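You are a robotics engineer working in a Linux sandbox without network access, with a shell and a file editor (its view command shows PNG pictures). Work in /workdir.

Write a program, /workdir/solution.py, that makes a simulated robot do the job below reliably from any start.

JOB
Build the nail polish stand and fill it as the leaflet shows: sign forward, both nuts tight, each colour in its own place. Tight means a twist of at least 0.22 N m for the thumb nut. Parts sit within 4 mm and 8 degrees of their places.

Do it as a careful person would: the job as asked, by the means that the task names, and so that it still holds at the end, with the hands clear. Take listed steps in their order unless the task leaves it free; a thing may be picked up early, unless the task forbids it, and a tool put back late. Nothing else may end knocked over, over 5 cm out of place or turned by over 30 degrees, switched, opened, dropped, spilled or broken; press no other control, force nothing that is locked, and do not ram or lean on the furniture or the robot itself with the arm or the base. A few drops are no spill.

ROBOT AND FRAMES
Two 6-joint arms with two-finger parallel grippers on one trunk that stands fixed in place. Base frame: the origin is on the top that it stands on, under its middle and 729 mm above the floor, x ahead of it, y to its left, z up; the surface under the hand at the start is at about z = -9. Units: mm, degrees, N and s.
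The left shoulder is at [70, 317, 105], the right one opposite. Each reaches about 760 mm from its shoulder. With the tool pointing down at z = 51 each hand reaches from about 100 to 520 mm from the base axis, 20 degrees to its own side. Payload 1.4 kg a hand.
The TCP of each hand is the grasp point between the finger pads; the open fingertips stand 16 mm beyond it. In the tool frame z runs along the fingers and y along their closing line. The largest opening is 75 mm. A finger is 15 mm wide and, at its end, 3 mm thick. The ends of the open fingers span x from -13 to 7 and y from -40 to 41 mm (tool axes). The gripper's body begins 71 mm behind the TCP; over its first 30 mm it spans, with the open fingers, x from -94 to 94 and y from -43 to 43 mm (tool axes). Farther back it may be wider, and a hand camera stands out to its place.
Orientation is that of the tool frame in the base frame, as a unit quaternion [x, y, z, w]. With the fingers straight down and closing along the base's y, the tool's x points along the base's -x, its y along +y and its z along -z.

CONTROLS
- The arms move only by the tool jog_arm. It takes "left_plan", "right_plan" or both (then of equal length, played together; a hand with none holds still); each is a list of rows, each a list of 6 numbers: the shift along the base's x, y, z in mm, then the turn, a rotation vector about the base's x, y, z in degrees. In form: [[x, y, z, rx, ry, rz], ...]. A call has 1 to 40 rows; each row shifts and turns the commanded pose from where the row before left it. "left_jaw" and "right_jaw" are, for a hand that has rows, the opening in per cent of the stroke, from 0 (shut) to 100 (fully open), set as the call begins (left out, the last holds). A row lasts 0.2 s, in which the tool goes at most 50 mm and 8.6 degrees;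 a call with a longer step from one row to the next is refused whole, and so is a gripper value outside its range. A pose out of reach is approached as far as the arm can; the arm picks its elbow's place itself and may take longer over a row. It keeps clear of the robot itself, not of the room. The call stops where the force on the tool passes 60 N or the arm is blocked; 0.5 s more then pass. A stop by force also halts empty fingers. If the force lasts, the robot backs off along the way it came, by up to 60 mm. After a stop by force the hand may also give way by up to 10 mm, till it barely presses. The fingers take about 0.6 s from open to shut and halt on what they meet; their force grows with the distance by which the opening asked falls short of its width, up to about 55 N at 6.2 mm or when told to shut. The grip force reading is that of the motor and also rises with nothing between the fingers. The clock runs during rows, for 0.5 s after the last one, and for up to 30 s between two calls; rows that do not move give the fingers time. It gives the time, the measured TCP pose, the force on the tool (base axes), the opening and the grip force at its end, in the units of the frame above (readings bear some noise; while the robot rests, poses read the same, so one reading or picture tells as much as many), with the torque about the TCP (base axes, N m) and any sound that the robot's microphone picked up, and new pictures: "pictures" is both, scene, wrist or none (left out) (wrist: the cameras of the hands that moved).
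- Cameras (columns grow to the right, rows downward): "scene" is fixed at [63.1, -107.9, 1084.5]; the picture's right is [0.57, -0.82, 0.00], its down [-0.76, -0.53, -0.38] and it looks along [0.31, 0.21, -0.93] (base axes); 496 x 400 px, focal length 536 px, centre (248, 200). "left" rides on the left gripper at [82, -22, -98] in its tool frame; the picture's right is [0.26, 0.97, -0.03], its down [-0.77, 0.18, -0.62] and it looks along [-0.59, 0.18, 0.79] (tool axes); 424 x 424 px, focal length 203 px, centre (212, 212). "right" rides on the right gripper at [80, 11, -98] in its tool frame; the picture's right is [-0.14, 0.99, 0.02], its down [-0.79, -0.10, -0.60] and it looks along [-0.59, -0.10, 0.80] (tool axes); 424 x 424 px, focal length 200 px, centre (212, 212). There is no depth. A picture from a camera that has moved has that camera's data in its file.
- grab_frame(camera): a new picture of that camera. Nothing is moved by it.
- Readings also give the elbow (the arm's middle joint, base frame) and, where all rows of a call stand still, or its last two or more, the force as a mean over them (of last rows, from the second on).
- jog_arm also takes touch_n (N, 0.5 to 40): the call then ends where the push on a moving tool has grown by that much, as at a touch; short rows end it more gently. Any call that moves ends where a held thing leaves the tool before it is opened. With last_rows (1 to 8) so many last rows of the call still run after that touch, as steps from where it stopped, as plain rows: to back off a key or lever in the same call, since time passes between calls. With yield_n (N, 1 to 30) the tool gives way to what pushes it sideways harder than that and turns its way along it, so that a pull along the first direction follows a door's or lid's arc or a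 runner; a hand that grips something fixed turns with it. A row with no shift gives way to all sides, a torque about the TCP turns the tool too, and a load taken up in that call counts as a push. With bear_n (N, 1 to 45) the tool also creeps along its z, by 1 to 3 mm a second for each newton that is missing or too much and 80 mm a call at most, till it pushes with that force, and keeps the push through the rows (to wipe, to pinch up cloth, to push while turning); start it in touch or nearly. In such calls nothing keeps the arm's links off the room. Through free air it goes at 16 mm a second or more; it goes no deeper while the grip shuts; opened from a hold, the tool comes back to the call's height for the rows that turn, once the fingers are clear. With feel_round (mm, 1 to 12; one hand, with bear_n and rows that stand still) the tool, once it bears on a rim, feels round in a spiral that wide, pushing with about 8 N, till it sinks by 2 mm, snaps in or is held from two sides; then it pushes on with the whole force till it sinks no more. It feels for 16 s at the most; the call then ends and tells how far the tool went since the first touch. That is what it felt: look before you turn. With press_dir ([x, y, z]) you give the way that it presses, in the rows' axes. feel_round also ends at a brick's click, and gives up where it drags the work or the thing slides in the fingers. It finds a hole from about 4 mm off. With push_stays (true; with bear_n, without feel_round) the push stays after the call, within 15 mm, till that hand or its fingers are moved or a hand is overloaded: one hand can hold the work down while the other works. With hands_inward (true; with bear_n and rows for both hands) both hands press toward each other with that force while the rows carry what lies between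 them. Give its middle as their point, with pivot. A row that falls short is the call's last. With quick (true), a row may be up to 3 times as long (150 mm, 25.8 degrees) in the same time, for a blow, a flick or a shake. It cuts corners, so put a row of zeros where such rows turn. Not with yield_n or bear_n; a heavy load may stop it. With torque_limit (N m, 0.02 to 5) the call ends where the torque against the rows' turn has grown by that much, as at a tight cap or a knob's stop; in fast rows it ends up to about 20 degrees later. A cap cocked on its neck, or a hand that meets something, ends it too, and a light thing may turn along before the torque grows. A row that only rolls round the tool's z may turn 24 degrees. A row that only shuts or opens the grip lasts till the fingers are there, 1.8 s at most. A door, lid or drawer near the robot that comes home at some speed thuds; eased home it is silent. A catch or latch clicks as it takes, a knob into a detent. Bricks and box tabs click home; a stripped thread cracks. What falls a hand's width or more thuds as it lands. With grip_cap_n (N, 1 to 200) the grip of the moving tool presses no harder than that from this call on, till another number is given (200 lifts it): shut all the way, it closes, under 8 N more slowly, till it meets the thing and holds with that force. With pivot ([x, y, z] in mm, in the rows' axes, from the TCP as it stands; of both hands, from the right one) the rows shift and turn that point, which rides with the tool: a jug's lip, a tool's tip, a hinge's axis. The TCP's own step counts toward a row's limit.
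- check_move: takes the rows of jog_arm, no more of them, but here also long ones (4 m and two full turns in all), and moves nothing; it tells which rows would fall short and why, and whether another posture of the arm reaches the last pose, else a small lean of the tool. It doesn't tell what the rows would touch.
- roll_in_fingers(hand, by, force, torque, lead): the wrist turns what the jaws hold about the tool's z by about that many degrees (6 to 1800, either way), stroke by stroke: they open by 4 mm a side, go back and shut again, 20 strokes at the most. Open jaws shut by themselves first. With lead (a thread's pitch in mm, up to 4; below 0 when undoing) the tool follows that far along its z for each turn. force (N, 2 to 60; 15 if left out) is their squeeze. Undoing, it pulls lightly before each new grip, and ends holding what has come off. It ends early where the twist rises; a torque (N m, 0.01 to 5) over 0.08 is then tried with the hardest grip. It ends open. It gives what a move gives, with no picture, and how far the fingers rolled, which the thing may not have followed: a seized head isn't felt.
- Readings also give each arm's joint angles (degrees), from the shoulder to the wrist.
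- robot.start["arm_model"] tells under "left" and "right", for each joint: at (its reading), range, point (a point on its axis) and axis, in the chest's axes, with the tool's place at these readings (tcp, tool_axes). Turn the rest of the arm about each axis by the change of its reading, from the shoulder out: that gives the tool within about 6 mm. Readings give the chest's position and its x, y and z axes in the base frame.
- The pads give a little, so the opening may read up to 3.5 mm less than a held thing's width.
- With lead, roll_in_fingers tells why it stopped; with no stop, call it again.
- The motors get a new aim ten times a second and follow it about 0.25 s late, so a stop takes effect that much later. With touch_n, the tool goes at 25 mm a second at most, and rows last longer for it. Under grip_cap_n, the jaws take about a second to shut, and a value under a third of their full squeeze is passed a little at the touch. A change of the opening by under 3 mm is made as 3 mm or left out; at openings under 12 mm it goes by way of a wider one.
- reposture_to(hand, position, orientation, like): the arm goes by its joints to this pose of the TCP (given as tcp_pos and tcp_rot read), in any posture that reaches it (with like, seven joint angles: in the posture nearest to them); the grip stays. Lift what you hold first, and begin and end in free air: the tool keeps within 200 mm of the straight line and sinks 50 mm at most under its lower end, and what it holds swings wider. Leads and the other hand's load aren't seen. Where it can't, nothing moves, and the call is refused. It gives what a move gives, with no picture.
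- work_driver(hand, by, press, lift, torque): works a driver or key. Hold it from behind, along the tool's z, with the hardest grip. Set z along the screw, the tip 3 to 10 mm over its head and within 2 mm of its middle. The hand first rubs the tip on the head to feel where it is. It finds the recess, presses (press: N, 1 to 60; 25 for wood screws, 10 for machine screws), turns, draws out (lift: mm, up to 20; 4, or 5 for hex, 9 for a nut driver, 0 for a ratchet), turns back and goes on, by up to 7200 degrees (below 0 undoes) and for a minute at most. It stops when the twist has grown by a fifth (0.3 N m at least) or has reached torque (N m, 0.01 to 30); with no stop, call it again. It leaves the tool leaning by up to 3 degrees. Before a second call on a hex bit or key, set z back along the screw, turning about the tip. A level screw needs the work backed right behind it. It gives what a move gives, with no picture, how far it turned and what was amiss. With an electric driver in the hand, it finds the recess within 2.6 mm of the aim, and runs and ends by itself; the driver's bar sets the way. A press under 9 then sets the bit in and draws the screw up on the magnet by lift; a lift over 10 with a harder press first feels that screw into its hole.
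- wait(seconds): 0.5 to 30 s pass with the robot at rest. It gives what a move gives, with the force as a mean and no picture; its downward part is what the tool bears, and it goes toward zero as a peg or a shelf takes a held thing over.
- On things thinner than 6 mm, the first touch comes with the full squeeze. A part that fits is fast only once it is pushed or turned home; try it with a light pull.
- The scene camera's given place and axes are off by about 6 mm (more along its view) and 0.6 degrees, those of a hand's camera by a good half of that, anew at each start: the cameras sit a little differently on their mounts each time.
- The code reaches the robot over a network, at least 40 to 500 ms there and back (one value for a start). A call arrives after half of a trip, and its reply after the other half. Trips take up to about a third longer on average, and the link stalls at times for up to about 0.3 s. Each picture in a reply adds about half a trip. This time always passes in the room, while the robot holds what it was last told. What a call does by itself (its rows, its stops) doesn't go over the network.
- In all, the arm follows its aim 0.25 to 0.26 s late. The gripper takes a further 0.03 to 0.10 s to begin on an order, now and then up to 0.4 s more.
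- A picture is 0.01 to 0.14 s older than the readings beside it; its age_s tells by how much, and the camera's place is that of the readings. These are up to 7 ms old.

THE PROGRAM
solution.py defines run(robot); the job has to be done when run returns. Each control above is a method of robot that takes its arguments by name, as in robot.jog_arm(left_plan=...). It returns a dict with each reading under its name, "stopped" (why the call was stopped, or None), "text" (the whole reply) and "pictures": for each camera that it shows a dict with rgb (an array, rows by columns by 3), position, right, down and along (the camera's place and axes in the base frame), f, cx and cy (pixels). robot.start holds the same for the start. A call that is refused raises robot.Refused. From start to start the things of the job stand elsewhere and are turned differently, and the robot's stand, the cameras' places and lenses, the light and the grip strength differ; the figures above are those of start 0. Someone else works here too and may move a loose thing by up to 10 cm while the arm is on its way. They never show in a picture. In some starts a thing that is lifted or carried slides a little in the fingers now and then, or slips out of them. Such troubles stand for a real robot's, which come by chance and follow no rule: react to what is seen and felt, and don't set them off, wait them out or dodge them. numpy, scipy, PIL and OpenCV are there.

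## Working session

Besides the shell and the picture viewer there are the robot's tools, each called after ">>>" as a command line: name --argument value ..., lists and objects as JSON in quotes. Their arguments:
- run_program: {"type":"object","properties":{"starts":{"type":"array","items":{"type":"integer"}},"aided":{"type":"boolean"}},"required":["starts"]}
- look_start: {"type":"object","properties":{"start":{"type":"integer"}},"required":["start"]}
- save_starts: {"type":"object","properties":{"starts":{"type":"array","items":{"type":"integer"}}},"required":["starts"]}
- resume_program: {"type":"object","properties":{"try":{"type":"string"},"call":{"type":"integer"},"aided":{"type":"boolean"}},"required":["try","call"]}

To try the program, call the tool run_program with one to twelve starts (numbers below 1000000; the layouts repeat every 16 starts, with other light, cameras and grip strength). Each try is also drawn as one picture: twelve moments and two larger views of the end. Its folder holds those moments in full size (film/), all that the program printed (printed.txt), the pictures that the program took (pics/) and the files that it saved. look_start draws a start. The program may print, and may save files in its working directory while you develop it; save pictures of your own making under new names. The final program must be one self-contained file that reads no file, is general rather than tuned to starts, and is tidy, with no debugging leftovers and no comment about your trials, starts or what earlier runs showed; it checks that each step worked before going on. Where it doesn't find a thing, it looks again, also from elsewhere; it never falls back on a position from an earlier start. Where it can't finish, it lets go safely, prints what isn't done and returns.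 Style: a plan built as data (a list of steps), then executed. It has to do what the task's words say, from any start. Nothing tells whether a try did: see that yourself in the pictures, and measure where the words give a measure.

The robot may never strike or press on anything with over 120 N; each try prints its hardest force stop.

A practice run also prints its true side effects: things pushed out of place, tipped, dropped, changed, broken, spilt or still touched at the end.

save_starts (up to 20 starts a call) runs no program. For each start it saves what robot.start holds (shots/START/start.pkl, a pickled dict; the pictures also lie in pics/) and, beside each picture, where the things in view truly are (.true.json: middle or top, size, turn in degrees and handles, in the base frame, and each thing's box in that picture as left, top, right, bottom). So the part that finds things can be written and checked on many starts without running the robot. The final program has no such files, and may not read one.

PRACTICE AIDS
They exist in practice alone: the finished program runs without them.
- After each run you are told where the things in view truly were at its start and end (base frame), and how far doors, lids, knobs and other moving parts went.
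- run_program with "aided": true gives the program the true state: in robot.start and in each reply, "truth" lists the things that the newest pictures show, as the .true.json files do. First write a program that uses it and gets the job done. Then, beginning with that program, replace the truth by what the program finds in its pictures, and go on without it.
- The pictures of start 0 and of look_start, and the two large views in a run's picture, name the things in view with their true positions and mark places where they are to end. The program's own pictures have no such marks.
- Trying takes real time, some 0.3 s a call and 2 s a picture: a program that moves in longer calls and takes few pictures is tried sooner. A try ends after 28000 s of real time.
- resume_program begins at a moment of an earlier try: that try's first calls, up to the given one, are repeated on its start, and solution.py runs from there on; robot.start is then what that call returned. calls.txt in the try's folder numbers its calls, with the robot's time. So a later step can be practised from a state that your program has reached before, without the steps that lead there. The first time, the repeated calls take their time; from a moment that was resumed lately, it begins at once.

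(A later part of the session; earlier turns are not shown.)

```bash
cd /workdir && cat src/arms.py src/find.py src/scene.py
```

```text
# ---------------------------------------------------------------- driving the joints

STIFFNESS = np.radians([80, 80, 80, 10, 10, 10]) * 1000  # N mm for each degree
FULLY_OPEN = 75.0


class Failed(Exception):
    """A step did not work out."""


def tool_at(side, q):
    return chain(side, q)[-1]


def paced(side, waypoints, millimetres=40.0, degrees=6.5):
    """Joint angles, row by row, along straight lines between waypoints, easing in and out."""
    rows = []
    for a, b in zip(waypoints, waypoints[1:]):
        poses = [tool_at(side, a + (b - a) * t) for t in np.linspace(0, 1, 6)]
        steps = np.array([difference(B, A) for A, B in zip(poses, poses[1:])]).reshape(-1, 2, 3)
        need = 5 * (np.linalg.norm(steps, axis=2) / (millimetres, degrees)).max()
        shares = np.ones(1) if need < 0.3 else np.r_[0.3, np.ones(math.ceil(max(need - 0.6, 0))), 0.3]
        rows += [a + (b - a) * t for t in np.cumsum(shares) / shares.sum()]
    return rows


class Friction:
    """By how much each joint trails its command: a bias, a lag against its way of turning and a sag with reach."""

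    def __init__(self):
        self.state = np.c_[np.zeros(6), [0.28, 0.48, 0.5, 0.4, 0.48, 0.46], [0, -0.4, -0.1, 0, 0, 0]]
        self.covariance = np.tile(np.diag([0.15 ** 2, 0.12 ** 2, 0.2 ** 2]), (6, 1, 1))
        self.way = np.zeros(6)

    def _terms(self, q):
        return np.c_[np.ones(6), self.way, np.full(6, (q[1] - 5) / 30)]

    def lead(self, q, turn):
        """How far the command has to lead the joints after they turn by this much more."""
        self.way = np.clip(self.way + turn / 0.15, -1, 1)
        return (self.state * self._terms(q)).sum(1)

    def learn(self, q, lag, turned):
        self.covariance[:, 0, 0] += 0.02 ** 2 + 0.0008 * min(turned.max(), 40)
        self.covariance[:, 1, 1] += 0.01 ** 2
        for joint in np.flatnonzero((turned > 0.3) & (np.abs(self.way) == 1)):
            row = self._terms(q)[joint]
            gain = self.covariance[joint] @ row / (row @ self.covariance[joint] @ row + 0.2 ** 2)
            self.state[joint] += gain * np.clip(lag[joint] - row @ self.state[joint], -1, 1)
            self.covariance[joint] -= np.outer(gain, row @ self.covariance[joint])


class Drive:
    """The robot's controls in terms of joint angles, with what was last commanded and read."""

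    def __init__(self, robot, scene):
        self.robot, self.scene = robot, scene
        self.q = {side: read_joints(robot.start, side) for side in SIDES}
        self.command = dict(self.q)
        self._note(robot.start)

    def _note(self, reply):
        self.reply = reply
        for side in SIDES:
            q = read_joints(reply, side)
            if np.abs(q - self.q[side]).max() > 0.3:
                self.scene.arm_moved(side, np.abs(q - self.q[side]).max())
            self.q[side] = q

    def play(self, paths, opening=None, look=(), **options):
        """Command rows of joint angles for one or both arms; gives the shots of the cameras in look."""
        paths = {side: [self.command[side]] + list(paths.get(side, [])) for side in {*paths, *look}}
        rows = []
        for k in range(1, max(map(len, paths.values())) + bool(look)):
            steps = np.array([difference(*(tool_at(side, path[min(n, len(path) - 1)]) for n in (k, k - 1)))
                              for side, path in paths.items()])
            pieces = int((np.linalg.norm(steps.reshape(-1, 2, 3), axis=2) / (49, 8.5)).max()) + 1
            rows += [steps / pieces] * pieces
        for side, width in (opening or {}).items():
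            options[side + "_jaw"] = float(np.clip(100 * width / FULLY_OPEN, 0, 100))
        for first in range(0, len(rows), 40):
            for n, side in enumerate(paths):
                options[side + "_plan"] = [row[n].round(4).tolist() for row in rows[first:first + 40]]
            if look and first + 40 >= len(rows):
                options["pictures"] = "wrist"
            self._note(self.robot.jog_arm(**options))
            if self.reply["stopped"]:
                self.command.update({side: self.q[side] for side in paths})
                raise Failed(self.reply["stopped"])
        self.command.update({side: path[-1] for side, path in paths.items()})
        return [Shot(self.reply, side, self.scene.calibration) for side in look]


# ---------------------------------------------------------------- one arm among the things

HOME = {"left": np.array([30.0, -28, 6, -14, 0, 0]), "right": np.array([-10.0, -28, 6, -14, 0, 0])}
LEVERS = np.radians([450, 450, 400, 280, 200, 130])  # mm that the hand goes for each degree
TRAVEL_GAP = 16.0


class Arm:
    def __init__(self, side, drive, scene):
        self.side, self.drive, self.scene = side, drive, scene
        self.calibration = scene.calibration[side]
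        self.friction = Friction()
        self.random = np.random.default_rng(len(side))
        self.held = self.other = None

    @property
    def q(self):
        return self.drive.q[self.side]

    @property
    def width(self):
        return self.drive.reply[self.side + "_width"]

    @property
    def tool(self):
        return self.calibration.tool(self.q)[0]

    def solids(self, q=None):
        solids = arm_solids(self.calibration, self.q if q is None else q, self.width)
        return solids + ([(self.held.shape, solids[-1][1] @ self.held.T)] if self.held else [])

    def room(self, without=(), more=()):
        """What the arm must keep clear of, apart from the other arm."""
        things = [(thing.shape, thing.T) for thing in self.scene.things if not thing.holder and thing not in without]
        feet = [(LINK_SHAPES[0], calibration.foot) for calibration in self.scene.calibration.values()]
        return Obstacles(things + self.scene.fixtures + feet + list(more))

    def balls(self, width=None):
        balls = hand_balls(self.width if width is None else width, self.calibration.mount)
        return np.vstack([balls, moved_balls(self.held.T, self.held.shape.balls())]) if self.held else balls

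    def gap(self, q, room, balls):
        frames = self.calibration.frames(q)
        links = np.vstack([moved_balls(frames[link], some) for link, some in LINK_BALLS.items()])
        return min(room.gap(moved_balls(frames[-1], balls)), room.gap(links))

    def route(self, goal, width=None):
        """Waypoints from here to the goal that keep clear of everything."""
        room, balls = self.room(more=self.other.solids()), self.balls(width)
        ends = np.array([self.q, goal])
        end_gaps = np.array([self.gap(q, room, balls) for q in ends])

        def spare(q):
            wanted = min(TRAVEL_GAP, (end_gaps - 1.5 + 0.06 * np.linalg.norm((q - ends) * LEVERS, axis=1)).min())
            return self.gap(q, room, balls) - wanted

        @functools.lru_cache(None)
        def is_free(i, j):
            length, gone = np.abs(nodes[j] - nodes[i]) @ LEVERS, 3.0
            while gone < length:
                left = spare(nodes[i] + (nodes[j] - nodes[i]) * gone / length)
                if left < 0:
                    return False
                gone += 8 + left
            return True

        nodes = list(ends)
        for count in (0, 40, 80, 160):
            for t in self.random.choice([0, 0, 0.3, 0.5, 0.7, 1, 1], count):
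                q = ends[0] + (ends[1] - ends[0]) * t
                q = q + self.random.normal((0, -12, -8, 0, 0, 0), (8, 8, 8, 10, 12, 15)) * self.random.uniform(0.3, 1.6)
                q = np.clip(q, JOINT_LOW + 2, JOINT_HIGH - 2)
                if q[2] > -55 and spare(q) > 0:
                    nodes.append(q)
            lengths = spatial.distance.squareform(spatial.distance.pdist(np.array(nodes) * LEVERS)) + 60
            for _ in range(3 * len(nodes)):
                before = sparse.csgraph.dijkstra(lengths, indices=0, return_predecessors=True)[1]
                if before[1] < 0:
                    break
                way = [1]
                while way[0]:
                    way.insert(0, before[way[0]])
                blocked = next((pair for pair in zip(way, way[1:]) if not is_free(*sorted(pair))), None)
                if blocked is None:
                    return [nodes[i] for i in way]
                lengths[blocked] = lengths[blocked[::-1]] = 0
        raise Failed("the %s arm has no free way" % self.side)

    def follow(self, path, opening=None, look=(), touching=False, **options):
        """Go along joint readings."""
        passed = [self.q] + path
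        commands = [q + self.friction.lead(q, q - before) for before, q in zip(passed, path)]
        shots = self.drive.play({self.side: commands}, None if opening is None else {self.side: opening}, look, **options)
        if not touching:
            self.friction.learn(self.q, commands[-1] - self.q, np.ptp(passed, axis=0))
        return shots

    def travel(self, goal, opening=None, look=()):
        """Go through free air to joint readings or to a tool pose."""
        goal = self.calibration.readings_for(goal) if np.ndim(goal) == 2 else goal
        width = max(self.width, opening or 0)
        if self.gap(goal, Obstacles(self.other.solids()), self.balls(width)) < 20:
            self.other.go_home()
        try:
            waypoints = self.route(goal, width)
        except Failed:
            self.other.go_home()
            waypoints = self.route(goal, width)
        log("travel", self.side, goal, len(waypoints))  # DEV
        return self.follow(paced(self.side, waypoints, 28 if self.held else 36), opening, look)

    def go_home(self):
        if np.abs(self.q - HOME[self.side]).max() > 3:
            self.follow(paced(self.side, self.route(HOME[self.side])))

    def line(self, start, end, step):
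        """Joint readings along the straight way between two tool poses."""
        change = difference(end, start)
        count = math.ceil(max(np.linalg.norm(change[:3]) / step, np.linalg.norm(change[3:]) / 4, 0.1))
        return [self.calibration.readings_for(nudged(start, change * k / count)) for k in range(1, count + 1)]

    def move(self, T, step=12.0, **options):
        return self.follow(self.line(self.tool, T, step), **options)

    def dip(self, start, end, **options):
        """Go back to one pose and from there to another, so that every joint's friction is known."""
        top, rest = self.calibration.readings_for(start), self.line(start, end, 2.5)
        return self.follow([top, top + 0.4 * np.sign(top - rest[-1]), top] + rest, **options)

    def settle(self, T, away, within=1.3):
        """Come to a tool pose from a little way off, till the TCP is within so many mm of it."""
        for _ in range(5):
            log("  settle", difference(self.tool, T))  # DEV
            if np.linalg.norm(difference(self.tool, T)[:3] * (1, 1, 0.6)) < within:
                break
            self.dip(shifted(T, 4 * unit(away)), T)

    def grip(self, opening, look=(), **options):
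        """Move the fingers while the arm keeps its command."""
        return self.drive.play({self.side: [self.drive.command[self.side]]}, {self.side: opening}, look, **options)

    def look(self):
        return self.drive.play({}, look=[self.side])

    def viewpoint(self, points, others=(), unlike=(), elevation=40.0, reach=(120, 320)):
        """Joint readings from which the camera sees the points well, from another side than the eyes in unlike."""
        points = np.asarray(points, float)
        middle, room, balls = points.mean(0), self.room(more=others), self.balls(FULLY_OPEN)
        blockers = [(thing.shape, thing.T) for thing in self.scene.things if not thing.holder] + list(others)
        mount, choices = self.calibration.mount, []
        heading = math.degrees(math.atan2(*(middle - ARM_FOOT[self.side])[1::-1]))
        for yaw, lean, roll, far, x, y in self.random.uniform((-130, -25, -45, reach[0], -0.5, -0.75),
                                                              (130, 60, 45, reach[1], 0.5, -0.1), (1200, 6)):
            R = hand_turn(heading + yaw, lean, roll)
            T = pose(middle - R @ apply(mount, far * unit((x, y, 1))), R)
            q, margin = self.calibration.roughly_for(T)
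            if margin > 3:
                camera = T @ mount
                local, toward = apply(inv(camera), points), unit(camera[:3, 3] - middle)
                framed = (np.abs(local[:, :2] / local[:, 2:] - (0, -0.42)) < (0.8, 0.42)).all(1)
                cost = (far / 100 + abs(math.degrees(math.asin(toward[2])) - elevation) / 25 + 4 * (1 - framed.mean())
                        + sum(2.5 * (toward @ unit(eye - middle)) ** 4 for eye in unlike) + np.abs(q - self.q).max() / 200)
                choices.append((cost, q, camera[:3, 3]))
        best = (np.inf, None)
        for cost, q, eye in sorted(choices, key=lambda choice: choice[0]):
            if cost < best[0] and self.gap(q, room, balls) > 28:
                best = min(best, (cost + 4 * hidden(eye, points, blockers, 1).mean(), q), key=lambda choice: choice[0])
        return best[1]


# ---------------------------------------------------------------- finding things in pictures

def features_of(shot):
    sift = cv2.SIFT_create(700, contrastThreshold=0.015, enable_precise_upscale=True)
    mask = cv2.erode(clear_of_hand(shot), np.ones((13, 13), np.uint8))
    spots, looks = sift.detectAndCompute(cv2.cvtColor(shot.rgb, cv2.COLOR_RGB2GRAY), mask)
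    if looks is None:
        return np.zeros((0, 2)), np.zeros((0, 128), np.float32)
    return np.array([spot.pt for spot in spots]), np.sqrt(looks / looks.sum(1, keepdims=True))


def tones(shot, rgb):
    """Redness, blueness and lightness (logarithms) against the grey of the shot's own hand."""
    if "grey" not in shot.maps:
        hand = cv2.erode(hand_mask(shot), np.ones((11, 11), np.uint8)) > 0
        shot.maps["grey"] = np.log(np.median(shot.rgb[hand], axis=0) + 6).astype(np.float32)
    logs = np.log(np.asarray(rgb, np.float32) + 6) - shot.maps["grey"]
    return np.stack([logs[..., 0] - logs[..., 1], logs[..., 2] - logs[..., 1], logs.max(-1)], -1)


def colour_map(shot, colour):
    """How much each pixel looks like one of the kit's materials, from 0 to 1."""
    if colour == "dark":
        return -np.log(shot.rgb.max(2) + np.float32(10))
    if colour not in shot.maps:
        red, blue, _ = np.moveaxis(tones(shot, cv2.GaussianBlur(shot.rgb, (0, 0), 0.7)), -1, 0)
        margins = {"pink": (10 * (red - 0.15), 12 * (blue + 0.03)),
                   "gold": (-10 * (blue + 0.29), 10 * (0.3 - red), 10 * (red + 0.05)),
                   "white": (16 * (blue + 0.06), 12 * (0.12 - np.abs(red)), 10 * (0.18 - blue))}[colour]
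        shot.maps[colour] = np.uint8(255 * np.clip(np.min(margins, 0) + 0.5, 0, 1))
    return shot.maps[colour] / np.float32(255)


def colour_share(shots, colour, points):
    """In what share of the shots that see it each point has the colour."""
    total, count = 0, 0.7
    for shot in shots:
        pixels = shot.project(points)
        seen = shot.inside(pixels) * sample(clear_of_hand(shot), pixels)
        total, count = total + seen * sample(colour_map(shot, colour), pixels), count + seen
    return total / count


def grid(low, high, step):
    xs, ys = np.arange(low[0], high[0] + step / 2, step), np.arange(low[1], high[1] + step / 2, step)
    return np.stack(np.meshgrid(xs, ys, 0, indexing="ij"), -1)[:, :, 0]


def peaks(scores, size, count):
    """Indices of the highest local maxima, best first."""
    spots = np.argwhere(scores == ndimage.maximum_filter(scores, size, mode=("wrap", "nearest", "nearest")))
    return spots[np.argsort(-scores[tuple(spots.T)])[:count]]


def by_colour(shots, shape, levels, ground, area, yaws, count, step=3.0):
    """Likely (score, pose) pairs of a shape upright on a ground frame, from its cuts at some levels."""
    cells = grid(*area, step)
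    shares = [colour_share(shots, shape.colour, apply(ground, cells + EZ * z)).astype(np.float32) for z in levels]
    reach = step * math.ceil((np.linalg.norm(shape.half[:2]) + 15) / step)
    patch = grid((-reach, -reach), (reach, reach), step)
    scores = np.zeros((len(yaws),) + cells.shape[:2], np.float32)
    for z, share in zip(levels, shares):
        cut = shape.distance((patch + EZ * z).reshape(-1, 3)).reshape(patch.shape[:2]) < 1
        away = ndimage.distance_transform_edt(~cut) * step
        rim = (away > 5) & (away < 14)
        kernel = np.float32(cut / cut.sum() - 0.7 * rim / rim.sum()) / len(levels)
        for k, yaw in enumerate(yaws):
            turn = cv2.getRotationMatrix2D((reach / step, reach / step), float(yaw), 1)
            scores[k] += cv2.filter2D(share, -1, cv2.warpAffine(kernel, turn, kernel.shape), borderType=cv2.BORDER_CONSTANT)
    return [(scores[k, i, j], ground @ pose(cells[i, j], rot(EZ * yaws[k]))) for k, i, j in peaks(scores, 5, count)]


def slopes(shot):
    """Each pixel's edge direction (doubled angle), scaled by how clear the edge is."""
    logs = np.log(cv2.GaussianBlur(shot.rgb.astype(np.float32), (0, 0), 0.7) + 15)
    x, y = cv2.Sobel(logs, -1, 1, 0) / 8, cv2.Sobel(logs, -1, 0, 1) / 8
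    tensor = np.dstack([(x * x - y * y).sum(2), 2 * (x * y).sum(2), (x * x + y * y).sum(2)])
    tensor = cv2.GaussianBlur(tensor, (0, 0), 0.6)
    return tensor[..., :2] / (tensor[..., 2:] + 0.05 ** 2)


def by_edges(shots, shape, rests, ground, area, others, count, step=2.5, block=24):
    """Likely (score, pose) pairs of a small shape in any of its rest poses on a ground frame."""
    cells = grid(*area, step)
    total, weight = np.zeros((2, len(rests)) + cells.shape[:2], np.float32)
    for shot in shots:
        field = np.dstack([slopes(shot), np.ones(shot.rgb.shape[:2], np.float32)]) * clear_of_hand(shot)[..., None]
        field[[0, -1]] = field[:, [0, -1]] = 0
        for i, j in np.ndindex(*-(-np.array(cells.shape[:2]) // block)):
            part = np.s_[i * block:(i + 1) * block, j * block:(j + 1) * block]
            spots = apply(ground, cells[part] + EZ * apply(rests[0], shape.centre)[2])
            shown = sample(field, shot.project(spots))[..., 2] > 0
            if not shown.any() or np.linalg.norm(spots[0, 0] - shot.camera[:3, 3]) > 2.7 * shot.f:
                continue
            shown[shown] = ~hidden(shot.camera[:3, 3], spots[shown], others)
            for k, rest in enumerate(rests):
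                T = ground @ pose(cells[part].mean((0, 1))) @ rest
                edges = EdgeMatch(shot, shape, T, [], 0, border=-999)
                some = np.s_[::max(1, len(edges.points) // 20)]
                (x, y), points = edges.normal[some].T, apply(T, edges.points[some])
                seen = sample(field, shot.project((spots[shown] - spots.mean((0, 1)))[:, None] + points))
                agree = np.maximum(seen[..., 0] * (x * x - y * y) + seen[..., 1] * 2 * x * y, 0)
                total[k][part][shown] += agree ** 2 @ edges.weight[some]
                weight[k][part][shown] += seen[..., 2] @ edges.weight[some]
    scores = total / (weight + 4)
    return [(scores[k, i, j], ground @ pose(cells[i, j]) @ rests[k]) for k, i, j in peaks(scores, (3, 7, 7), count)]


# ---------------------------------------------------------------- the scene

BOARD_AREA = ((-125, -600), (250, 345))
SURFACES = (((-80, -85), (80, 85), 0.0), ((-104, -545), (210, 319), BOARD_TOP))
RESTS = {"side": [pose()], "shelf": [pose()], "sign": [pose()], "nut": [pose()],
         "bottle": [pose(), pose((-25, 0, 13.7), rot(EY * 90))]}
RESTING = (6, 6, 1.5, 1, 1, 5)
SHAPES = {"side": SIDE, "shelf": SHELF, "sign": SIGN, "nut": NUT, "bottle": BOTTLE}
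COUNTS = {"side": 2, "shelf": 3, "sign": 1, "nut": 2, "bottle": 12}
LEAST_SUPPORT = {"side": 0.5, "shelf": 0.6, "sign": 0.55, "nut": 0.6, "bottle": 0.52}


def share(support):
    return support[0] / (support[1] + 20)


def nearest_shots(shots, point, count=8):
    seeing = [shot for shot in shots if shot.inside(shot.project(point), -20)]
    return sorted(seeing, key=lambda shot: np.linalg.norm(shot.camera[:3, 3] - point)
                  * (2 - sample(clear_of_hand(shot), shot.project([point]))[0]))[:count]


class Scene(Estimate):
    """The stand and the loose parts."""

    base = None

    def on_stand(self, x=0.0, y=0.0, z=0.0):
        return self.base.T @ pose((x, y, z))

    def all(self, name, loose=False):
        return [thing for thing in self.things if thing.name == name and not (loose and thing.seat)]

    def calibrate(self, shots):
        """Calibrate both arms from many shots and find the base in them."""
        untaught = self.covariance.copy()
        self.update(shots[:8], [], ((10, 3.0, True), (5, 1.5, True), (2, 0.7, False)), fingers=True)
        for shot in shots:
            shot.maps.clear()
            shot.refresh()
        features, with_fingers = [features_of(shot) for shot in shots], self.covariance
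        for tolerance, scales in ((0.2, (8, 4, 2, 1)), (0.012, (1, 0.6))):
            self.covariance = with_fingers.copy()
            bundle = Bundle(shots, feature_tracks(shots, features, tolerance))
            self.update(shots, [], [(0, scale, False) for scale in scales], bundle)
        guesses = [by_colour(shots, BASE, [10], pose(EZ * z), ((100, -300), (550, 500)), np.arange(-90, 90, 4), 1)[0]
                   for z in range(-6, 50, 9)]
        base = Thing("base", BASE, max(guesses, key=lambda guess: guess[0])[1])
        self.covariance = untaught
        if share(self.try_fit(shots, base, WIDE[1:], (20, 20, 20, 1.5, 1.5, 5))) < 0.3:
            raise Failed("the base is not in sight")
        base.T, base.seat, self.base = pose(base.T[:3, 3], rot(EZ * yaw_of(base.T))), (0, 0, 0), base
        self.doubt(base, (30, 30, 30, 0.01, 0.01, 5))
        self.update(shots, [base], WIDE[1:], bundle, fingers=True)
        self.doubt(base, (0.01,) * 6)
        self.fixtures = [(BENCH, base.T), (LEAFLET, base.T @ LEAFLET_POSE), (MAST, pose())]

    def candidates(self, shots, name, area, count):
        """Poses at which a part of this kind may stand."""
        board, shape = self.on_stand(z=BOARD_TOP), SHAPES[name]
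        if name in ("nut", "bottle"):
            others = [(thing.shape, thing.T) for thing in self.things if thing.holder is None] + self.fixtures
            return by_edges(shots, shape, [pose()], board, area, others, 2 * count + 3)
        if name == "side":
            return by_colour(shots, shape, (35, 60, 100), board, area, np.arange(0, 360, 5), 8)
        levels = (10,) if name == "shelf" else (5, 30)
        return [guess for lift in (10, 0) for guess in
                by_colour(shots, shape, levels, shifted(board, EZ * lift), area, np.arange(-90, 90, 4), 2 * count + 2)]

    def find(self, shots, name, area=BOARD_AREA, guesses=None):
        """Take up the parts of a kind that are not yet known, as far as the shots show them."""
        shape, sigma = SHAPES[name], (8, 8, 3, 4, 4, 6) if name == "side" else RESTING
        schedule = {"side": ROUGH, "shelf": WIDE[1:], "sign": WIDE[1:]}.get(name, FINE)
        missing = COUNTS[name] - len(self.all(name))
        if guesses is None:
            guesses = self.candidates(shots, name, area, missing) if missing else []

        def merit(thing):
            if self.overlaps(thing):
                return 0
            support = self.try_fit(nearest_shots(shots, apply(thing.T, shape.centre)), thing, schedule, sigma)
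            return 0 if self.overlaps(thing) else share(support)

        for thing in sorted((Thing(name, shape, T) for _, T in guesses), key=merit, reverse=True):
            if len(self.all(name)) < COUNTS[name] and merit(thing) > LEAST_SUPPORT[name]:
                self.doubt(thing, sigma)
                support = self.update(nearest_shots(shots, apply(thing.T, shape.centre)), [thing], FINE[1:])
                log("found", name, (inv(self.base.T) @ thing.T)[:3, 3], rotvec(inv(self.base.T) @ thing.T), share(support[thing]))  # DEV
        return len(self.all(name)) == COUNTS[name]

    def free_places(self, thing, random, count=150):
        """Poses at which a thing can be set down on the board or the base; a side needs a slot."""
        if thing.name == "side":
            taken = [other.seat for other in self.all("side")]
            yield from (self.on_stand(0, y, 0) for y in (-RAIL_Y, RAIL_Y) if (0, y, 0) not in taken)
            return
        others = Obstacles([(other.shape, other.T) for other in self.things if other is not thing and not other.holder]
                           + self.fixtures)
        for _ in range(40 * count):
            low, high, level = SURFACES[int(random.random() < 0.75)]
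            rest = RESTS[thing.name][random.integers(len(RESTS[thing.name]))]
            place = pose((*random.uniform(low, high), level), rot(EZ * random.uniform(0, 360))) @ rest
            balls = moved_balls(place, thing.shape.balls())
            if (balls[:, :2] > low).all() and (balls[:, :2] < high).all():
                balls[:, 2], balls[:, 3] = np.maximum(balls[:, 2], level + 16), 0
                if others.gap(moved_balls(self.base.T, balls)) > 15.5:
                    count -= 1
                    yield self.base.T @ place
            if not count:
                break

    def overlaps(self, thing):
        solids = thing.shape.solids
        cores = moved_balls(thing.T, np.c_[solids[:, :3], solids[:, 3:6].min(1)])
        others = [(other.shape, other.T) for other in self.things if other is not thing and other.holder is None]
        return Obstacles(others + self.fixtures[1:]).gap(cores) < -2.5

    def track(self, shots, thing, sigma, schedule=FINE, least=0.6):
        """Measure a thing anew, together with the stand; gives whether it is seen near its known pose."""
        before = thing.T
        support = self.try_fit(shots, thing, schedule, sigma)
        seen = support[0] > max(least * support[1], 8)
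        if seen:
            self.doubt(thing, sigma)
            stand = [other for other in self.things if other.seat and other is not thing and other.name != "bottle"]
            support = self.update(shots, [thing] + stand, FINE[1:])
            log("track", thing.name, difference(thing.T, before), [t.name[:2] + "%d/%d" % tuple(s) for t, s in support.items() if s[1]])  # DEV
        else:
            log("LOST", thing.name, difference(thing.T, before), support)  # DEV
            thing.T = before
        show(self, shots)  # DEV
        return seen
```

```bash
cd /workdir && cat src/grasps.py src/job.py dev/prelude.py dev/mk.sh dev/e1.py dev/e2.py dev/lib.py dev/ov.py dev/lg.sh
```

```text
# ---------------------------------------------------------------- choosing grips

Grip = collections.namedtuple("Grip", "T width opening cost")
Hold = collections.namedtuple("Hold", "cost turn away")
Hop = collections.namedtuple("Hop", "cost arm grip take leave goal")
NO_HOLD = Hold(np.inf, None, None)
LIFT = 26.0
REGRIP_COST = 1.0


def side_grips():
    spots = ((-9, 46, 0.6), (6, 44, 0.2), (22, 50, 0), (24, 64, 0.2), (35, 74, 0.6), (67, 115, 2), (67, 132, 2.4))
    by_faces = [Grip(pose((x, 0, z), hand_turn(yaw, lean)), 6, opening, cost + abs(lean - 25) / 60 + yaw / 120 + 40 / opening)
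                for x, z, cost in spots for yaw in (0, 180) for lean in range(-60, 71, 5) for opening in (20, 32)
                if x > 60 or lean * (90 - yaw) >= 0]
    across_post = [Grip(pose((67, 0, z), hand_turn(yaw, lean)), 16, 38, 5 + abs(lean - 25) / 60)
                   for z in (118, 132) for yaw in (-90, 90) for lean in range(-40, 91, 10)]
    return by_faces + across_post


def shelf_grips():
    return [Grip(pose((0, y, 11), hand_turn(90, lean)), 42, opening, abs(y) / 30 + abs(lean - 15) / 40 + 12 / (opening - 42))
            for y in (0, -20, -45, -70, -95, 30) for lean in range(-25, 56, 5) for opening in (52, 60)]


def sign_grips():
    return [Grip(pose((0, y, 29), hand_turn(yaw, lean)), 4.6, 26, abs(y) / 30 + abs(lean - 15) / 40)
            for y in (0, -25, 25, -50, 50) for yaw in (-90, 90) for lean in range(-45, 61, 5)]


def nut_grips():
    return [Grip(pose((0, 0, 10), hand_turn(0, lean)) @ pose((0, 0, -11)), 25, opening, abs(lean - 20) / 20 + 12 / (opening - 25))
            for lean in range(0, 36, 5) for opening in (35, 45)]


def bottle_grips():
    by_cap = [Grip(pose((0, 0, 57), hand_turn(0, lean)) @ pose((0, 0, -3)), 14, 34, abs(lean - 20) / 50)
              for lean in (-60, -50, -40, -20, 0, 10, 20, 30, 35, 40, 45, 50, 60)]
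    by_body = [Grip(pose((0, 0, 20), hand_turn(0, lean)) @ pose((0, 0, -8)), 27.5, 46, 2 + abs(abs(lean) - 90) / 50)
               for lean in (-130, -110, -90, -70, 70, 90, 110, 130)]
    return by_cap + by_body


def turns(count):
    return [pose(rotation=rot(EZ * angle)) for angle in np.arange(count) * 360 / count]


GRIPS = {"side": side_grips(), "shelf": shelf_grips(), "sign": sign_grips(), "nut": nut_grips(), "bottle": bottle_grips()}
SYMMETRY = {"side": turns(1), "shelf": turns(2), "sign": turns(1), "nut": turns(24), "bottle": turns(24)}


class Station:
    """A pose of a thing at which it is taken or set down, with the cost of each grip there."""

    def __init__(self, thing, T, room, tilts=(0,)):
        self.name, self.T, self.room = thing.name, T, room
        self.turns = [(abs(tilt) / 3, pose(rotation=rot(EY * tilt)) @ turn) for tilt in tilts for turn in SYMMETRY[thing.name]]
        self.itself = Obstacles([(thing.shape, T)])
        self.known = {}

    def hold(self, arm, index):
        """The cost of a grip here, the turn of the thing onto itself that it takes, and the open hand's way out."""
        if (arm, index) not in self.known:
            grip, choices, best = GRIPS[self.name][index], [], NO_HOLD
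            for cost, turn in self.turns:
                T = self.T @ turn @ grip.T
                if T[2, 2] < -0.2:
                    q, margin = arm.calibration.roughly_for(T)
                    if margin > 3:
                        margin = min(margin, arm.calibration.roughly_for(shifted(T, EZ * LIFT))[1] + 1)
                    if margin > 3:
                        choices.append((cost + 8 / margin + (q[4] / 70) ** 2 + (q[5] / 130) ** 2, turn, T, q))
            for cost, turn, T, q in sorted(choices, key=lambda choice: choice[0]):
                if cost + 0.5 < best.cost:
                    gap, away = self._way_out(arm, grip, T, q)
                    if gap > 0 and cost + 8 / (gap + 1) < best.cost:
                        best = Hold(cost + 8 / (gap + 1), turn, away)
            self.known[arm, index] = best
        return self.known[arm, index]

    def _way_out(self, arm, grip, T, q):
        balls = hand_balls(grip.opening, arm.calibration.mount)
        upper, placed = balls[:, 2] < -20, moved_balls(T, balls)

        def gap_at(shift):
            moved = placed + np.r_[shift, 0]
            return min(self.room.gap(moved[upper]) - 3, 2 * self.room.gap(moved[~upper]), 3 * self.itself.gap(moved) - 12)

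        best, here = (0, None), gap_at(np.zeros(3))
        if here > 0 and arm.gap(q, self.room, balls[-1:]) > 3:
            for way in (EZ, unit(EZ - T[:3, 2]), -T[:3, 2], unit(T[:3, 0] / 2 - T[:3, 2])):
                swept = np.vstack([moved_balls(T, gripper_balls(width)[:40]) for width in np.linspace(0, grip.opening, 4)])
                far = next((far for far in range(20, 110, 6) if self.itself.gap(swept + np.r_[way * far, 0]) > 10), None)
                if far and best[0] < here and arm.calibration.roughly_for(shifted(T, way * far))[1] > 2:
                    gap = min(here, *(gap_at(way * far * t) for t in (0.25, 0.5, 0.75, 1)))
                    best = max(best, (gap, way * far), key=lambda choice: choice[0])
        return best


def best_hop(arms, start, end):
    """The best way to carry a thing from one station to another in one grip, or None."""
    best = None
    first, second = (end, start) if len(end.known) > len(start.known) else (start, end)
    for index, grip in sorted(enumerate(GRIPS[start.name]), key=lambda pair: pair[1].cost):
        for arm in arms:
            limit = np.inf if best is None else best.cost
            if grip.cost + 1.4 < limit and grip.cost + first.hold(arm, index).cost + 0.7 < limit:
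                cost = grip.cost + first.hold(arm, index).cost + second.hold(arm, index).cost
                if cost < limit:
                    best = Hop(cost, arm, grip, start.hold(arm, index), end.hold(arm, index), end.T)
    return best


def cost_of(hops):
    return sum(np.inf if hop is None else hop.cost + REGRIP_COST for hop in hops)


def best_hops(arms, start, end, stops):
    """The best way from one station to another that sets the thing down once or twice, or None."""
    best, found, outward, inward = [None], 0, [], []
    for stop in stops:
        hops = [best_hop(arms, start, stop), best_hop(arms, stop, end)]
        for hop, reached in zip(hops, (outward, inward)):
            if hop:
                reached.append((hop, stop))
        best, found = min(best, hops, key=cost_of), found + all(hops)
        if found >= 6:
            break
    if not found:
        outward, inward = (sorted(reached, key=lambda pair: pair[0].cost)[:12] for reached in (outward, inward))
        for first, one in outward:
            best = min([best] + [[first, best_hop(arms, one, two), last] for last, two in inward], key=cost_of)
            if all(best):
                break
    return best if all(best) else None


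# ---------------------------------------------------------------- handling the parts

# Joint angles from which the two cameras together see the whole bench.
SURVEY = {"left": ((35, -17, 6, -10, 12, 38), (36, -2, -6, -8, 22, 78), (50, 4, -14, -8, -8, 95),
                   (32, -6, -2, -22, -10, -15), (50, -16, 3, -8, -25, -70), (19, 0, -6, -15, -40, -62),
                   (0, -35, 15, -8, 0, 0), (-21, -8, -1, -10, 32, 56), (-8, -2, -10, -10, -12, 88),
                   (-36, -14, 0, -8, 0, 6), (-42, -4, -3, -20, 25, 45), (4, -12, -2, -8, 14, -88)),
          "right": ((-20, -30, 12, -8, 4, 15), (-35, -5, -3, -14, 30, 50), (-25, -20, 6, -8, -10, 100),
                    (-9, -8, 0, -15, -24, -45), (15, -4, -8, -8, 12, -88), (4, 3, -11, -22, 0, 0),
                    (-18, -10, 2, -8, 40, 78), (35, -26, 9, -8, -6, -16), (40, -3, -4, -15, -35, -60),
                    (26, -4, -2, -27, 13, 20), (22, -2, -9, -8, -5, 75), (45, -11, -2, -10, -2, -5))}

# The points that enter a seat first, how deep they go, and the part's pose against its seat as they enter.
Fit = collections.namedtuple("Fit", "feet depth entering")
FITS = {"side": Fit(((-73, 0, 0),), RAIL_TOP, pose((5, 0, 3.8), rot(-3 * EY))),
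        "shelf": Fit(((0, -RAIL_Y, 0), (0, RAIL_Y, 0)), 13.2, pose()),
        "sign": Fit(((0, -RAIL_Y, 0), (0, RAIL_Y, 0)), STUD_TOP - POST_TOP, pose()),
        "nut": Fit(((0, 0, 0),), STUD_TOP - POST_TOP - SIGN_BAR, pose()),
        "bottle": Fit(((0, 0, 0),), SHELF_TOP - POCKET_FLOOR, pose())}
AT_REST = (2, 2, 0.7, 0.4, 0.4, 1.5)
IN_HAND = (1.5, 0.4, 1.5, 0.7, 2.5, 0.7)


class Worker:
    def __init__(self, robot):
        self.scene = Scene(robot.start)
        self.drive = Drive(robot, self.scene)
        self.arms = [Arm(side, self.drive, self.scene) for side in SIDES]
        self.arms[0].other, self.arms[1].other = self.arms[::-1]
        self.random = np.random.default_rng(0)

    def survey(self):
        paths = {}
        for arm in self.arms:
            T = tool_at(arm.side, arm.q)
            across = cross(unit((T[:3, 3] - ARM_FOOT[arm.side]) * (1, 1, 0)), EZ)
            raised = [pose((*T[:2, 3], z), rot(across * lean) @ T[:3, :3]) for z, lean in ((170, 14), (225, 28))]
            paths[arm.side] = paced(arm.side, [arm.q] + [joints_for(arm.side, T)[0] for T in raised])
        shots = self.drive.play(paths)
        for views in zip(*SURVEY.values()):
            shots += self.drive.play({side: paced(side, [self.drive.command[side], np.array(q, float)])
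                                      for side, q in zip(SURVEY, views)}, look=SIDES)
        self.scene.calibrate(shots)
        for name, area in (("side", BOARD_AREA), ("sign", BOARD_AREA), ("shelf", BOARD_AREA),
                           ("nut", ((-112, -370), (218, -110))), ("bottle", ((-112, 60), (218, 330)))):
            self.scene.find(shots, name, area)
        for shot in shots:
            shot.maps.clear()
        self.shots = shots

    def plan_hops(self, things, seat):
        """The part among these that is best brought to a seat, and the hops that bring it there."""
        choices = []
        for thing in things:
            room = self.arms[0].room([thing])
            start = Station(thing, thing.T, room)
            end = Station(thing, self.scene.on_stand(*seat), room, (0, -4, -8, -11) if thing.name == "sign" else (0,))
            choices.append((thing, [best_hop(self.arms, start, end)], start, end))
        best = min(choices, key=lambda choice: cost_of(choice[1]))[:2]
        for thing, _, start, end in sorted(choices, key=lambda choice: choice[0].T[0, 3]):
            if cost_of(best[1]) > 7.5 and len(best[1]) == 1:
                stops = (Station(thing, T, start.room) for T in self.scene.free_places(thing, self.random))
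                best = min(best, (thing, best_hops(self.arms, start, end, stops) or [None]), key=lambda choice: cost_of(choice[1]))
        if not all(best[1]):
            raise Failed("no grip reaches the " + things[0].name)
        log("hops", [(h.arm.side, round(h.cost, 1), h.grip.T[:3, 3], h.grip.T[:3, 2], (inv(self.scene.base.T) @ h.goal)[:3, 3]) for h in best[1]])  # DEV
        return best

    def take(self, thing, hop):
        arm, scene = hop.arm, self.scene

        def at_grip(out=0.0):
            return shifted(thing.T @ hop.take.turn @ hop.grip.T, hop.take.away * out)

        if not scene.track(arm.travel(at_grip(1), hop.grip.opening, [arm.side]), thing, AT_REST):
            raise Failed("the %s is not where it was" % thing.name)
        arm.settle(at_grip(0.9), hop.take.away, 2.5)
        if not scene.track(arm.move(shifted(at_grip(), 3 * unit(hop.take.away)), 6, look=[arm.side]), thing, AT_REST):
            raise Failed("the %s is not between the fingers" % thing.name)
        arm.settle(at_grip(), hop.take.away)
        arm.grip(0)
        log("gripped", arm.width, self.drive.reply[arm.side + "_finger_force"], difference(arm.tool, at_grip()))  # DEV
        if abs(arm.width - hop.grip.width + 1) > 3.2:
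            raise Failed("the fingers missed the " + thing.name)
        thing.T, thing.holder, arm.held = inv(hop.grip.T), arm.side, thing
        scene.doubt(thing, IN_HAND)
        if not scene.track(arm.move(shifted(arm.tool, EZ * LIFT), 4, look=[arm.side]), thing, IN_HAND):
            raise Failed("the %s is not in the hand" % thing.name)

    def watch(self, arm, points, T):
        """Bring the other hand's camera to where it sees these points while this hand has a pose."""
        eye = (T @ arm.calibration.mount)[:3, 3]
        solids = [solid for lift in (0, LIFT) for solid in arm.solids(arm.calibration.readings_for(shifted(T, EZ * lift)))]
        return arm.other.viewpoint(points, solids, [eye], 30)

    def release(self, arm, hop):
        thing = arm.held
        thing.T, thing.holder, arm.held = arm.tool @ thing.T, None, None
        arm.grip(arm.width + 6)
        arm.grip(hop.grip.opening)
        thing.T = hop.goal
        seen = self.scene.track(arm.move(shifted(arm.tool, hop.leave.away), 7, look=[arm.side]), thing, AT_REST)
        log("released", seen, difference(thing.T, hop.goal))  # DEV

    def set_down(self, thing, hop):
        arm, goal = hop.arm, hop.goal @ hop.leave.turn

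        def at_height(height):
            return shifted(goal, EZ * height) @ inv(thing.T)

        if not self.scene.track(arm.travel(at_height(LIFT - 3), look=[arm.side]), thing, IN_HAND):
            raise Failed("the %s is not in the hand" % thing.name)
        arm.move(at_height(5), 5)
        arm.dip(at_height(6), at_height(-3), touching=True)
        log("set down", difference(arm.tool @ thing.T, goal))  # DEV
        self.release(arm, hop)

    def fit(self, thing, hop):
        arm, fit = hop.arm, FITS[thing.name]
        goal, entering = hop.goal @ hop.leave.turn, shifted(hop.goal @ fit.entering @ hop.leave.turn, EZ * fit.depth)

        def tool_for(T, height):
            return shifted(T, EZ * height) @ inv(thing.T)

        def miss(T):
            return apply(arm.tool @ thing.T, fit.feet) - apply(T, fit.feet)

        def measure():
            if not self.scene.track(self.drive.play({}, look=SIDES), thing, IN_HAND):
                raise Failed("the %s is not in the hand" % thing.name)

        points = [apply(goal, foot) + (x, y, fit.depth + 2) for foot in fit.feet for x in (-8, 8) for y in (-8, 8)]
        arm.travel(tool_for(goal, LIFT))
        view = self.watch(arm, points, tool_for(goal, 0))
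        if view is not None:
            arm.other.travel(view)
        measure()
        for _ in range(2):
            arm.dip(tool_for(entering, 7), tool_for(entering, 3))
        measure()
        aim, press = np.zeros(6), 4.0
        for attempt in range(30):
            arm.dip(*(tool_for(nudged(entering, aim), height) for height in (4.5, -press)), touching=True)
            log("peck", (miss(entering) @ hop.goal[:3, :3]).ravel(), aim, press)  # DEV
            if attempt % 6 == 5 or miss(entering)[:, 2].max() < -2:
                measure()
                log("seen", (miss(entering) @ hop.goal[:3, :3]).ravel())  # DEV
                if miss(entering)[:, 2].max() < -1.7:
                    break
            off, gain = miss(entering).mean(0), max(0.3, 1 / (attempt + 1.6))
            aim -= gain * np.r_[off[:2], 0, difference(arm.tool @ thing.T, entering)[3:] * (0.3, 0.3, 1)]
            press = min(press + (off[2] > 0.6), 8)
        inside = nudged(shifted(goal, -goal[:3, :3] @ fit.entering[:3, 3] * (1, 1, 0)), aim)
        ways = [tool_for(nudged(entering, aim), -press), pose(inside[:3, 3] + EZ * (entering[2, 3] - inside[2, 3] - press), nudged(entering, aim)[:3, :3]) @ inv(thing.T), tool_for(inside, fit.depth - 7), tool_for(nudged(goal, aim), -4)]
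        arm.follow([q for a, b in zip(ways, ways[1:]) for q in arm.line(a, b, 1.5)], touching=True)
        log("home", difference(arm.tool @ thing.T, goal))  # DEV
        measure()
        log("seen", difference(arm.tool @ thing.T, goal))  # DEV
        if difference(arm.tool @ thing.T, goal)[2] > 3:
            raise Failed("the %s does not go in" % thing.name)
        self.release(arm, hop)

    def place(self, name, seat):
        thing, hops = self.plan_hops(self.scene.all(name, loose=True), seat)
        for hop in hops:
            self.take(thing, hop)
            checkpoint(self, thing, hop)  # DEV
            (self.fit if hop is hops[-1] or name == "side" else self.set_down)(thing, hop)
        thing.seat = seat


# ---- DEV prelude
import os, pickle, traceback
np.set_printoptions(precision=2, suppress=True, linewidth=220)
cv2.setNumThreads(1)
class Rec:
    calls = 0; t = 0; last = None
    def __init__(s, r): s.r = r; s.start = r.start; s.Refused = r.Refused
    def __getattr__(s, n):
        f = getattr(s.r, n)
        def g(**k):
            Rec.calls += 1; d = f(**k); Rec.t = d.get('time_s', Rec.t); Rec.last = d
            with open('replies.txt', 'a') as o: o.write('#%d %s %s\n%s\n' % (Rec.calls, n, {a: (len(b) if isinstance(b, list) else b) for a, b in k.items()}, d['text']))
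            if d.get('pictures'):
                os.makedirs('rp', exist_ok=True); pickle.dump(d, open('rp/%d.pkl' % Rec.calls, 'wb'))
            extra = [l for l in d['text'].split('\n') if l.strip() and not l.startswith(('left_', 'right_', 'time_s', 'chest', 'left joints', 'right joints'))]
            extra = [l for l in extra if 'icture' not in l and 'rows' not in l[:40]] if not d.get('stopped') else extra
            if extra: log('   >>', ' | '.join(extra)[:300])
            return d
        return g
def log(*a):
    with open('log.txt', 'a') as o: print('%d %.0f' % (Rec.calls, Rec.t), *[('%.2f' % x if isinstance(x, float) else x) for x in a], file=o)
def show(E, shots, s=2):
    os.makedirs('ov', exist_ok=True); ims = []
    for v in shots[:4]:
        v.refresh(); im = cv2.resize(v.rgb, None, fx=s, fy=s, interpolation=cv2.INTER_CUBIC)
        for t in E.things:
            m = E.match(v, t, 2)
            if not len(m.points): continue
            m.equations(t.pose_in(v), .6)
            for p, e in zip(m.pixels, m.miss): cv2.circle(im, tuple(np.round((p + .5) * s - .5).astype(int)), 1, (0, 255, 0) if abs(e) < .5 else (0, 80, 255) if abs(e) < 1 else (255, 0, 0), -1)
        ims.append(im[:640][::-1, ::-1, ::-1])
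    if ims: cv2.imwrite('ov/%04d.jpg' % Rec.calls, np.hstack(ims), [1, 88])
class _P(pickle.Pickler):
    def persistent_id(s, o):
        if isinstance(o, Rec): return 'robot'
        if isinstance(o, (type, Shape)):
            for k, v in globals().items():
                if v is o and k[0].isupper() and k != 'Rotation': return k
def checkpoint(*state):
    os.makedirs('ck', exist_ok=True)
    with open('ck/%d.pkl' % Rec.calls, 'wb') as f: _P(f).dump((Rec.calls, state))
    log('CHECKPOINT cpu %.0f' % time.process_time())
def restore(path, robot=None):
    u = pickle.Unpickler(open(path, 'rb'))
    class U(pickle.Unpickler):
        def persistent_load(s, k): return robot if k == 'robot' else globals()[k]
    Rec.calls, state = U(open(path, 'rb')).load()
    return state
cd /workdir; (for f in kin calib shape edges estimate hand parts arms find scene grasps job; do cat src/$f.py; done; cat dev/prelude.py dev/$1) > solution.py; python -c "import solution"
def run(robot):
    w=Worker(Rec(robot))
    try:
        w.survey();checkpoint(w)
        for name,seat in [('side',(0,100,0)),('side',(0,-100,0))]+[('shelf',(x,0,z)) for x,z in STEPS[::-1]]+[('sign',(67,0,146))]:
            log('STEP',name,seat);w.place(name,seat);checkpoint(w)
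    except Exception: log(traceback.format_exc());print(traceback.format_exc()[-600:])
def run(robot):
    w,thing,hop=restore('/workdir/runs/011_start101/ck/17.pkl',Rec(robot));a=hop.arm;D=w.drive;s=a.side
    T=shifted(hop.goal,EZ*48)@inv(thing.T);a.travel(T)
    for tag,k,step,n,rows in(('z',2,-.4,30,1),('x',0,.4,30,1),('rz',5,.12,26,1),('x4',0,-.1,24,4),('tiny',2,.01,12,1),('rx',3,.12,24,1)):
        T0=tool_at(s,a.q);o=[]
        for i in range(n):
            row=[0.]*6;row[k]=step;D._note(w.drive.robot.jog_arm(right_plan=[row]*rows));o.append(difference(tool_at(s,a.q),T0))
        o=np.array(o).T*np.array([10,10,10,100,100,100])[:,None]
        log(tag,'\n'+'\n'.join(' '.join('%d'%round(x) for x in r) for r in o))
import os;os.environ['OPENBLAS_NUM_THREADS']='1'
import sys
from u import *
for f in 'kin calib shape edges estimate hand parts arms find scene grasps job'.split():exec(compile(open(f'/workdir/src/{f}.py').read(),f'/workdir/src/{f}.py','exec'))
cv2.setNumThreads(1)
def draw(E,v,things=None,s=2,crop=None):
    v.refresh();im=cv2.resize(v.rgb,None,fx=s,fy=s,interpolation=cv2.INTER_CUBIC)
    for t in things or E.things:
        m=E.match(v,t,2)
        if not len(m.points):continue
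        m.equations(t.pose_in(v),.6)
        for p,e in zip(m.pixels,m.miss):cv2.circle(im,tuple(np.round((p+.5)*s-.5).astype(int)),1,(0,255,0) if abs(e)<.5 else (0,80,255) if abs(e)<1 else (255,0,0),-1)
    return im[::-1,::-1]
log=lambda *a:None
show=lambda *a:None
def mkarms(E,start):
    D=Drive(type('R',(),dict(start=start)),E);A=[Arm(s,D,E) for s in SIDES];A[0].other=A[1];A[1].other=A[0];return D,A
def views(E,S):
    for v in S:v.refresh()
    return [dict(rgb=v.rgb,f=v.f,C=inv(E.base.T)@v.camera) for v in S]
import ast
def replies(run):
    out={}
    for blk in open(glob.glob(f'/workdir/runs/{run}*/replies.txt')[0]).read()[1:].split('\n#'):
        d={}
        for l in blk.split('\n')[1:]:
            if ': ' in l:
                k,v=l.split(': ',1)
                try:d[k]=ast.literal_eval(v)
                except Exception:pass
        out[int(blk.split()[0])]=d
    return out
_s=open('/workdir/dev/prelude.py').read()
exec(_s[:_s.index('def log(')]+_s[_s.index('class _P'):])
def rdir(r):return glob.glob(f'/workdir/runs/{r}*')[0]
def ck(r,n):return restore(f'{rdir(r)}/ck/{n}.pkl')
def rp(r,n):return pickle.load(open(f'{rdir(r)}/rp/{n}.pkl','rb'))
import sys,glob,cv2,numpy as np
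from u import tile
d=glob.glob('/workdir/runs/%s*'%sys.argv[1])[0];ims=[]
for n in sys.argv[3:]:
    im=cv2.imread(d+'/ov/%04d.jpg'%int(n))[...,::-1];ims+=[im[:,k:k+848] for k in range(0,im.shape[1],848)]
tile(ims,2 if len(ims)<=4 else 3,'/workdir/v/a.png',float(sys.argv[2]))
# lg.sh RUNGLOB grep-args
d=$(ls -d /workdir/runs/$1* | head -1); shift
if [ $# -eq 0 ]; then grep -v -e found -e travel $d/log.txt; else grep "$@" $d/log.txt; fi | sed 's/np.float64//g; s/array//g; s/  */ /g; s/\[ /[/g; s/ \]/]/g' | cut -c1-230
```

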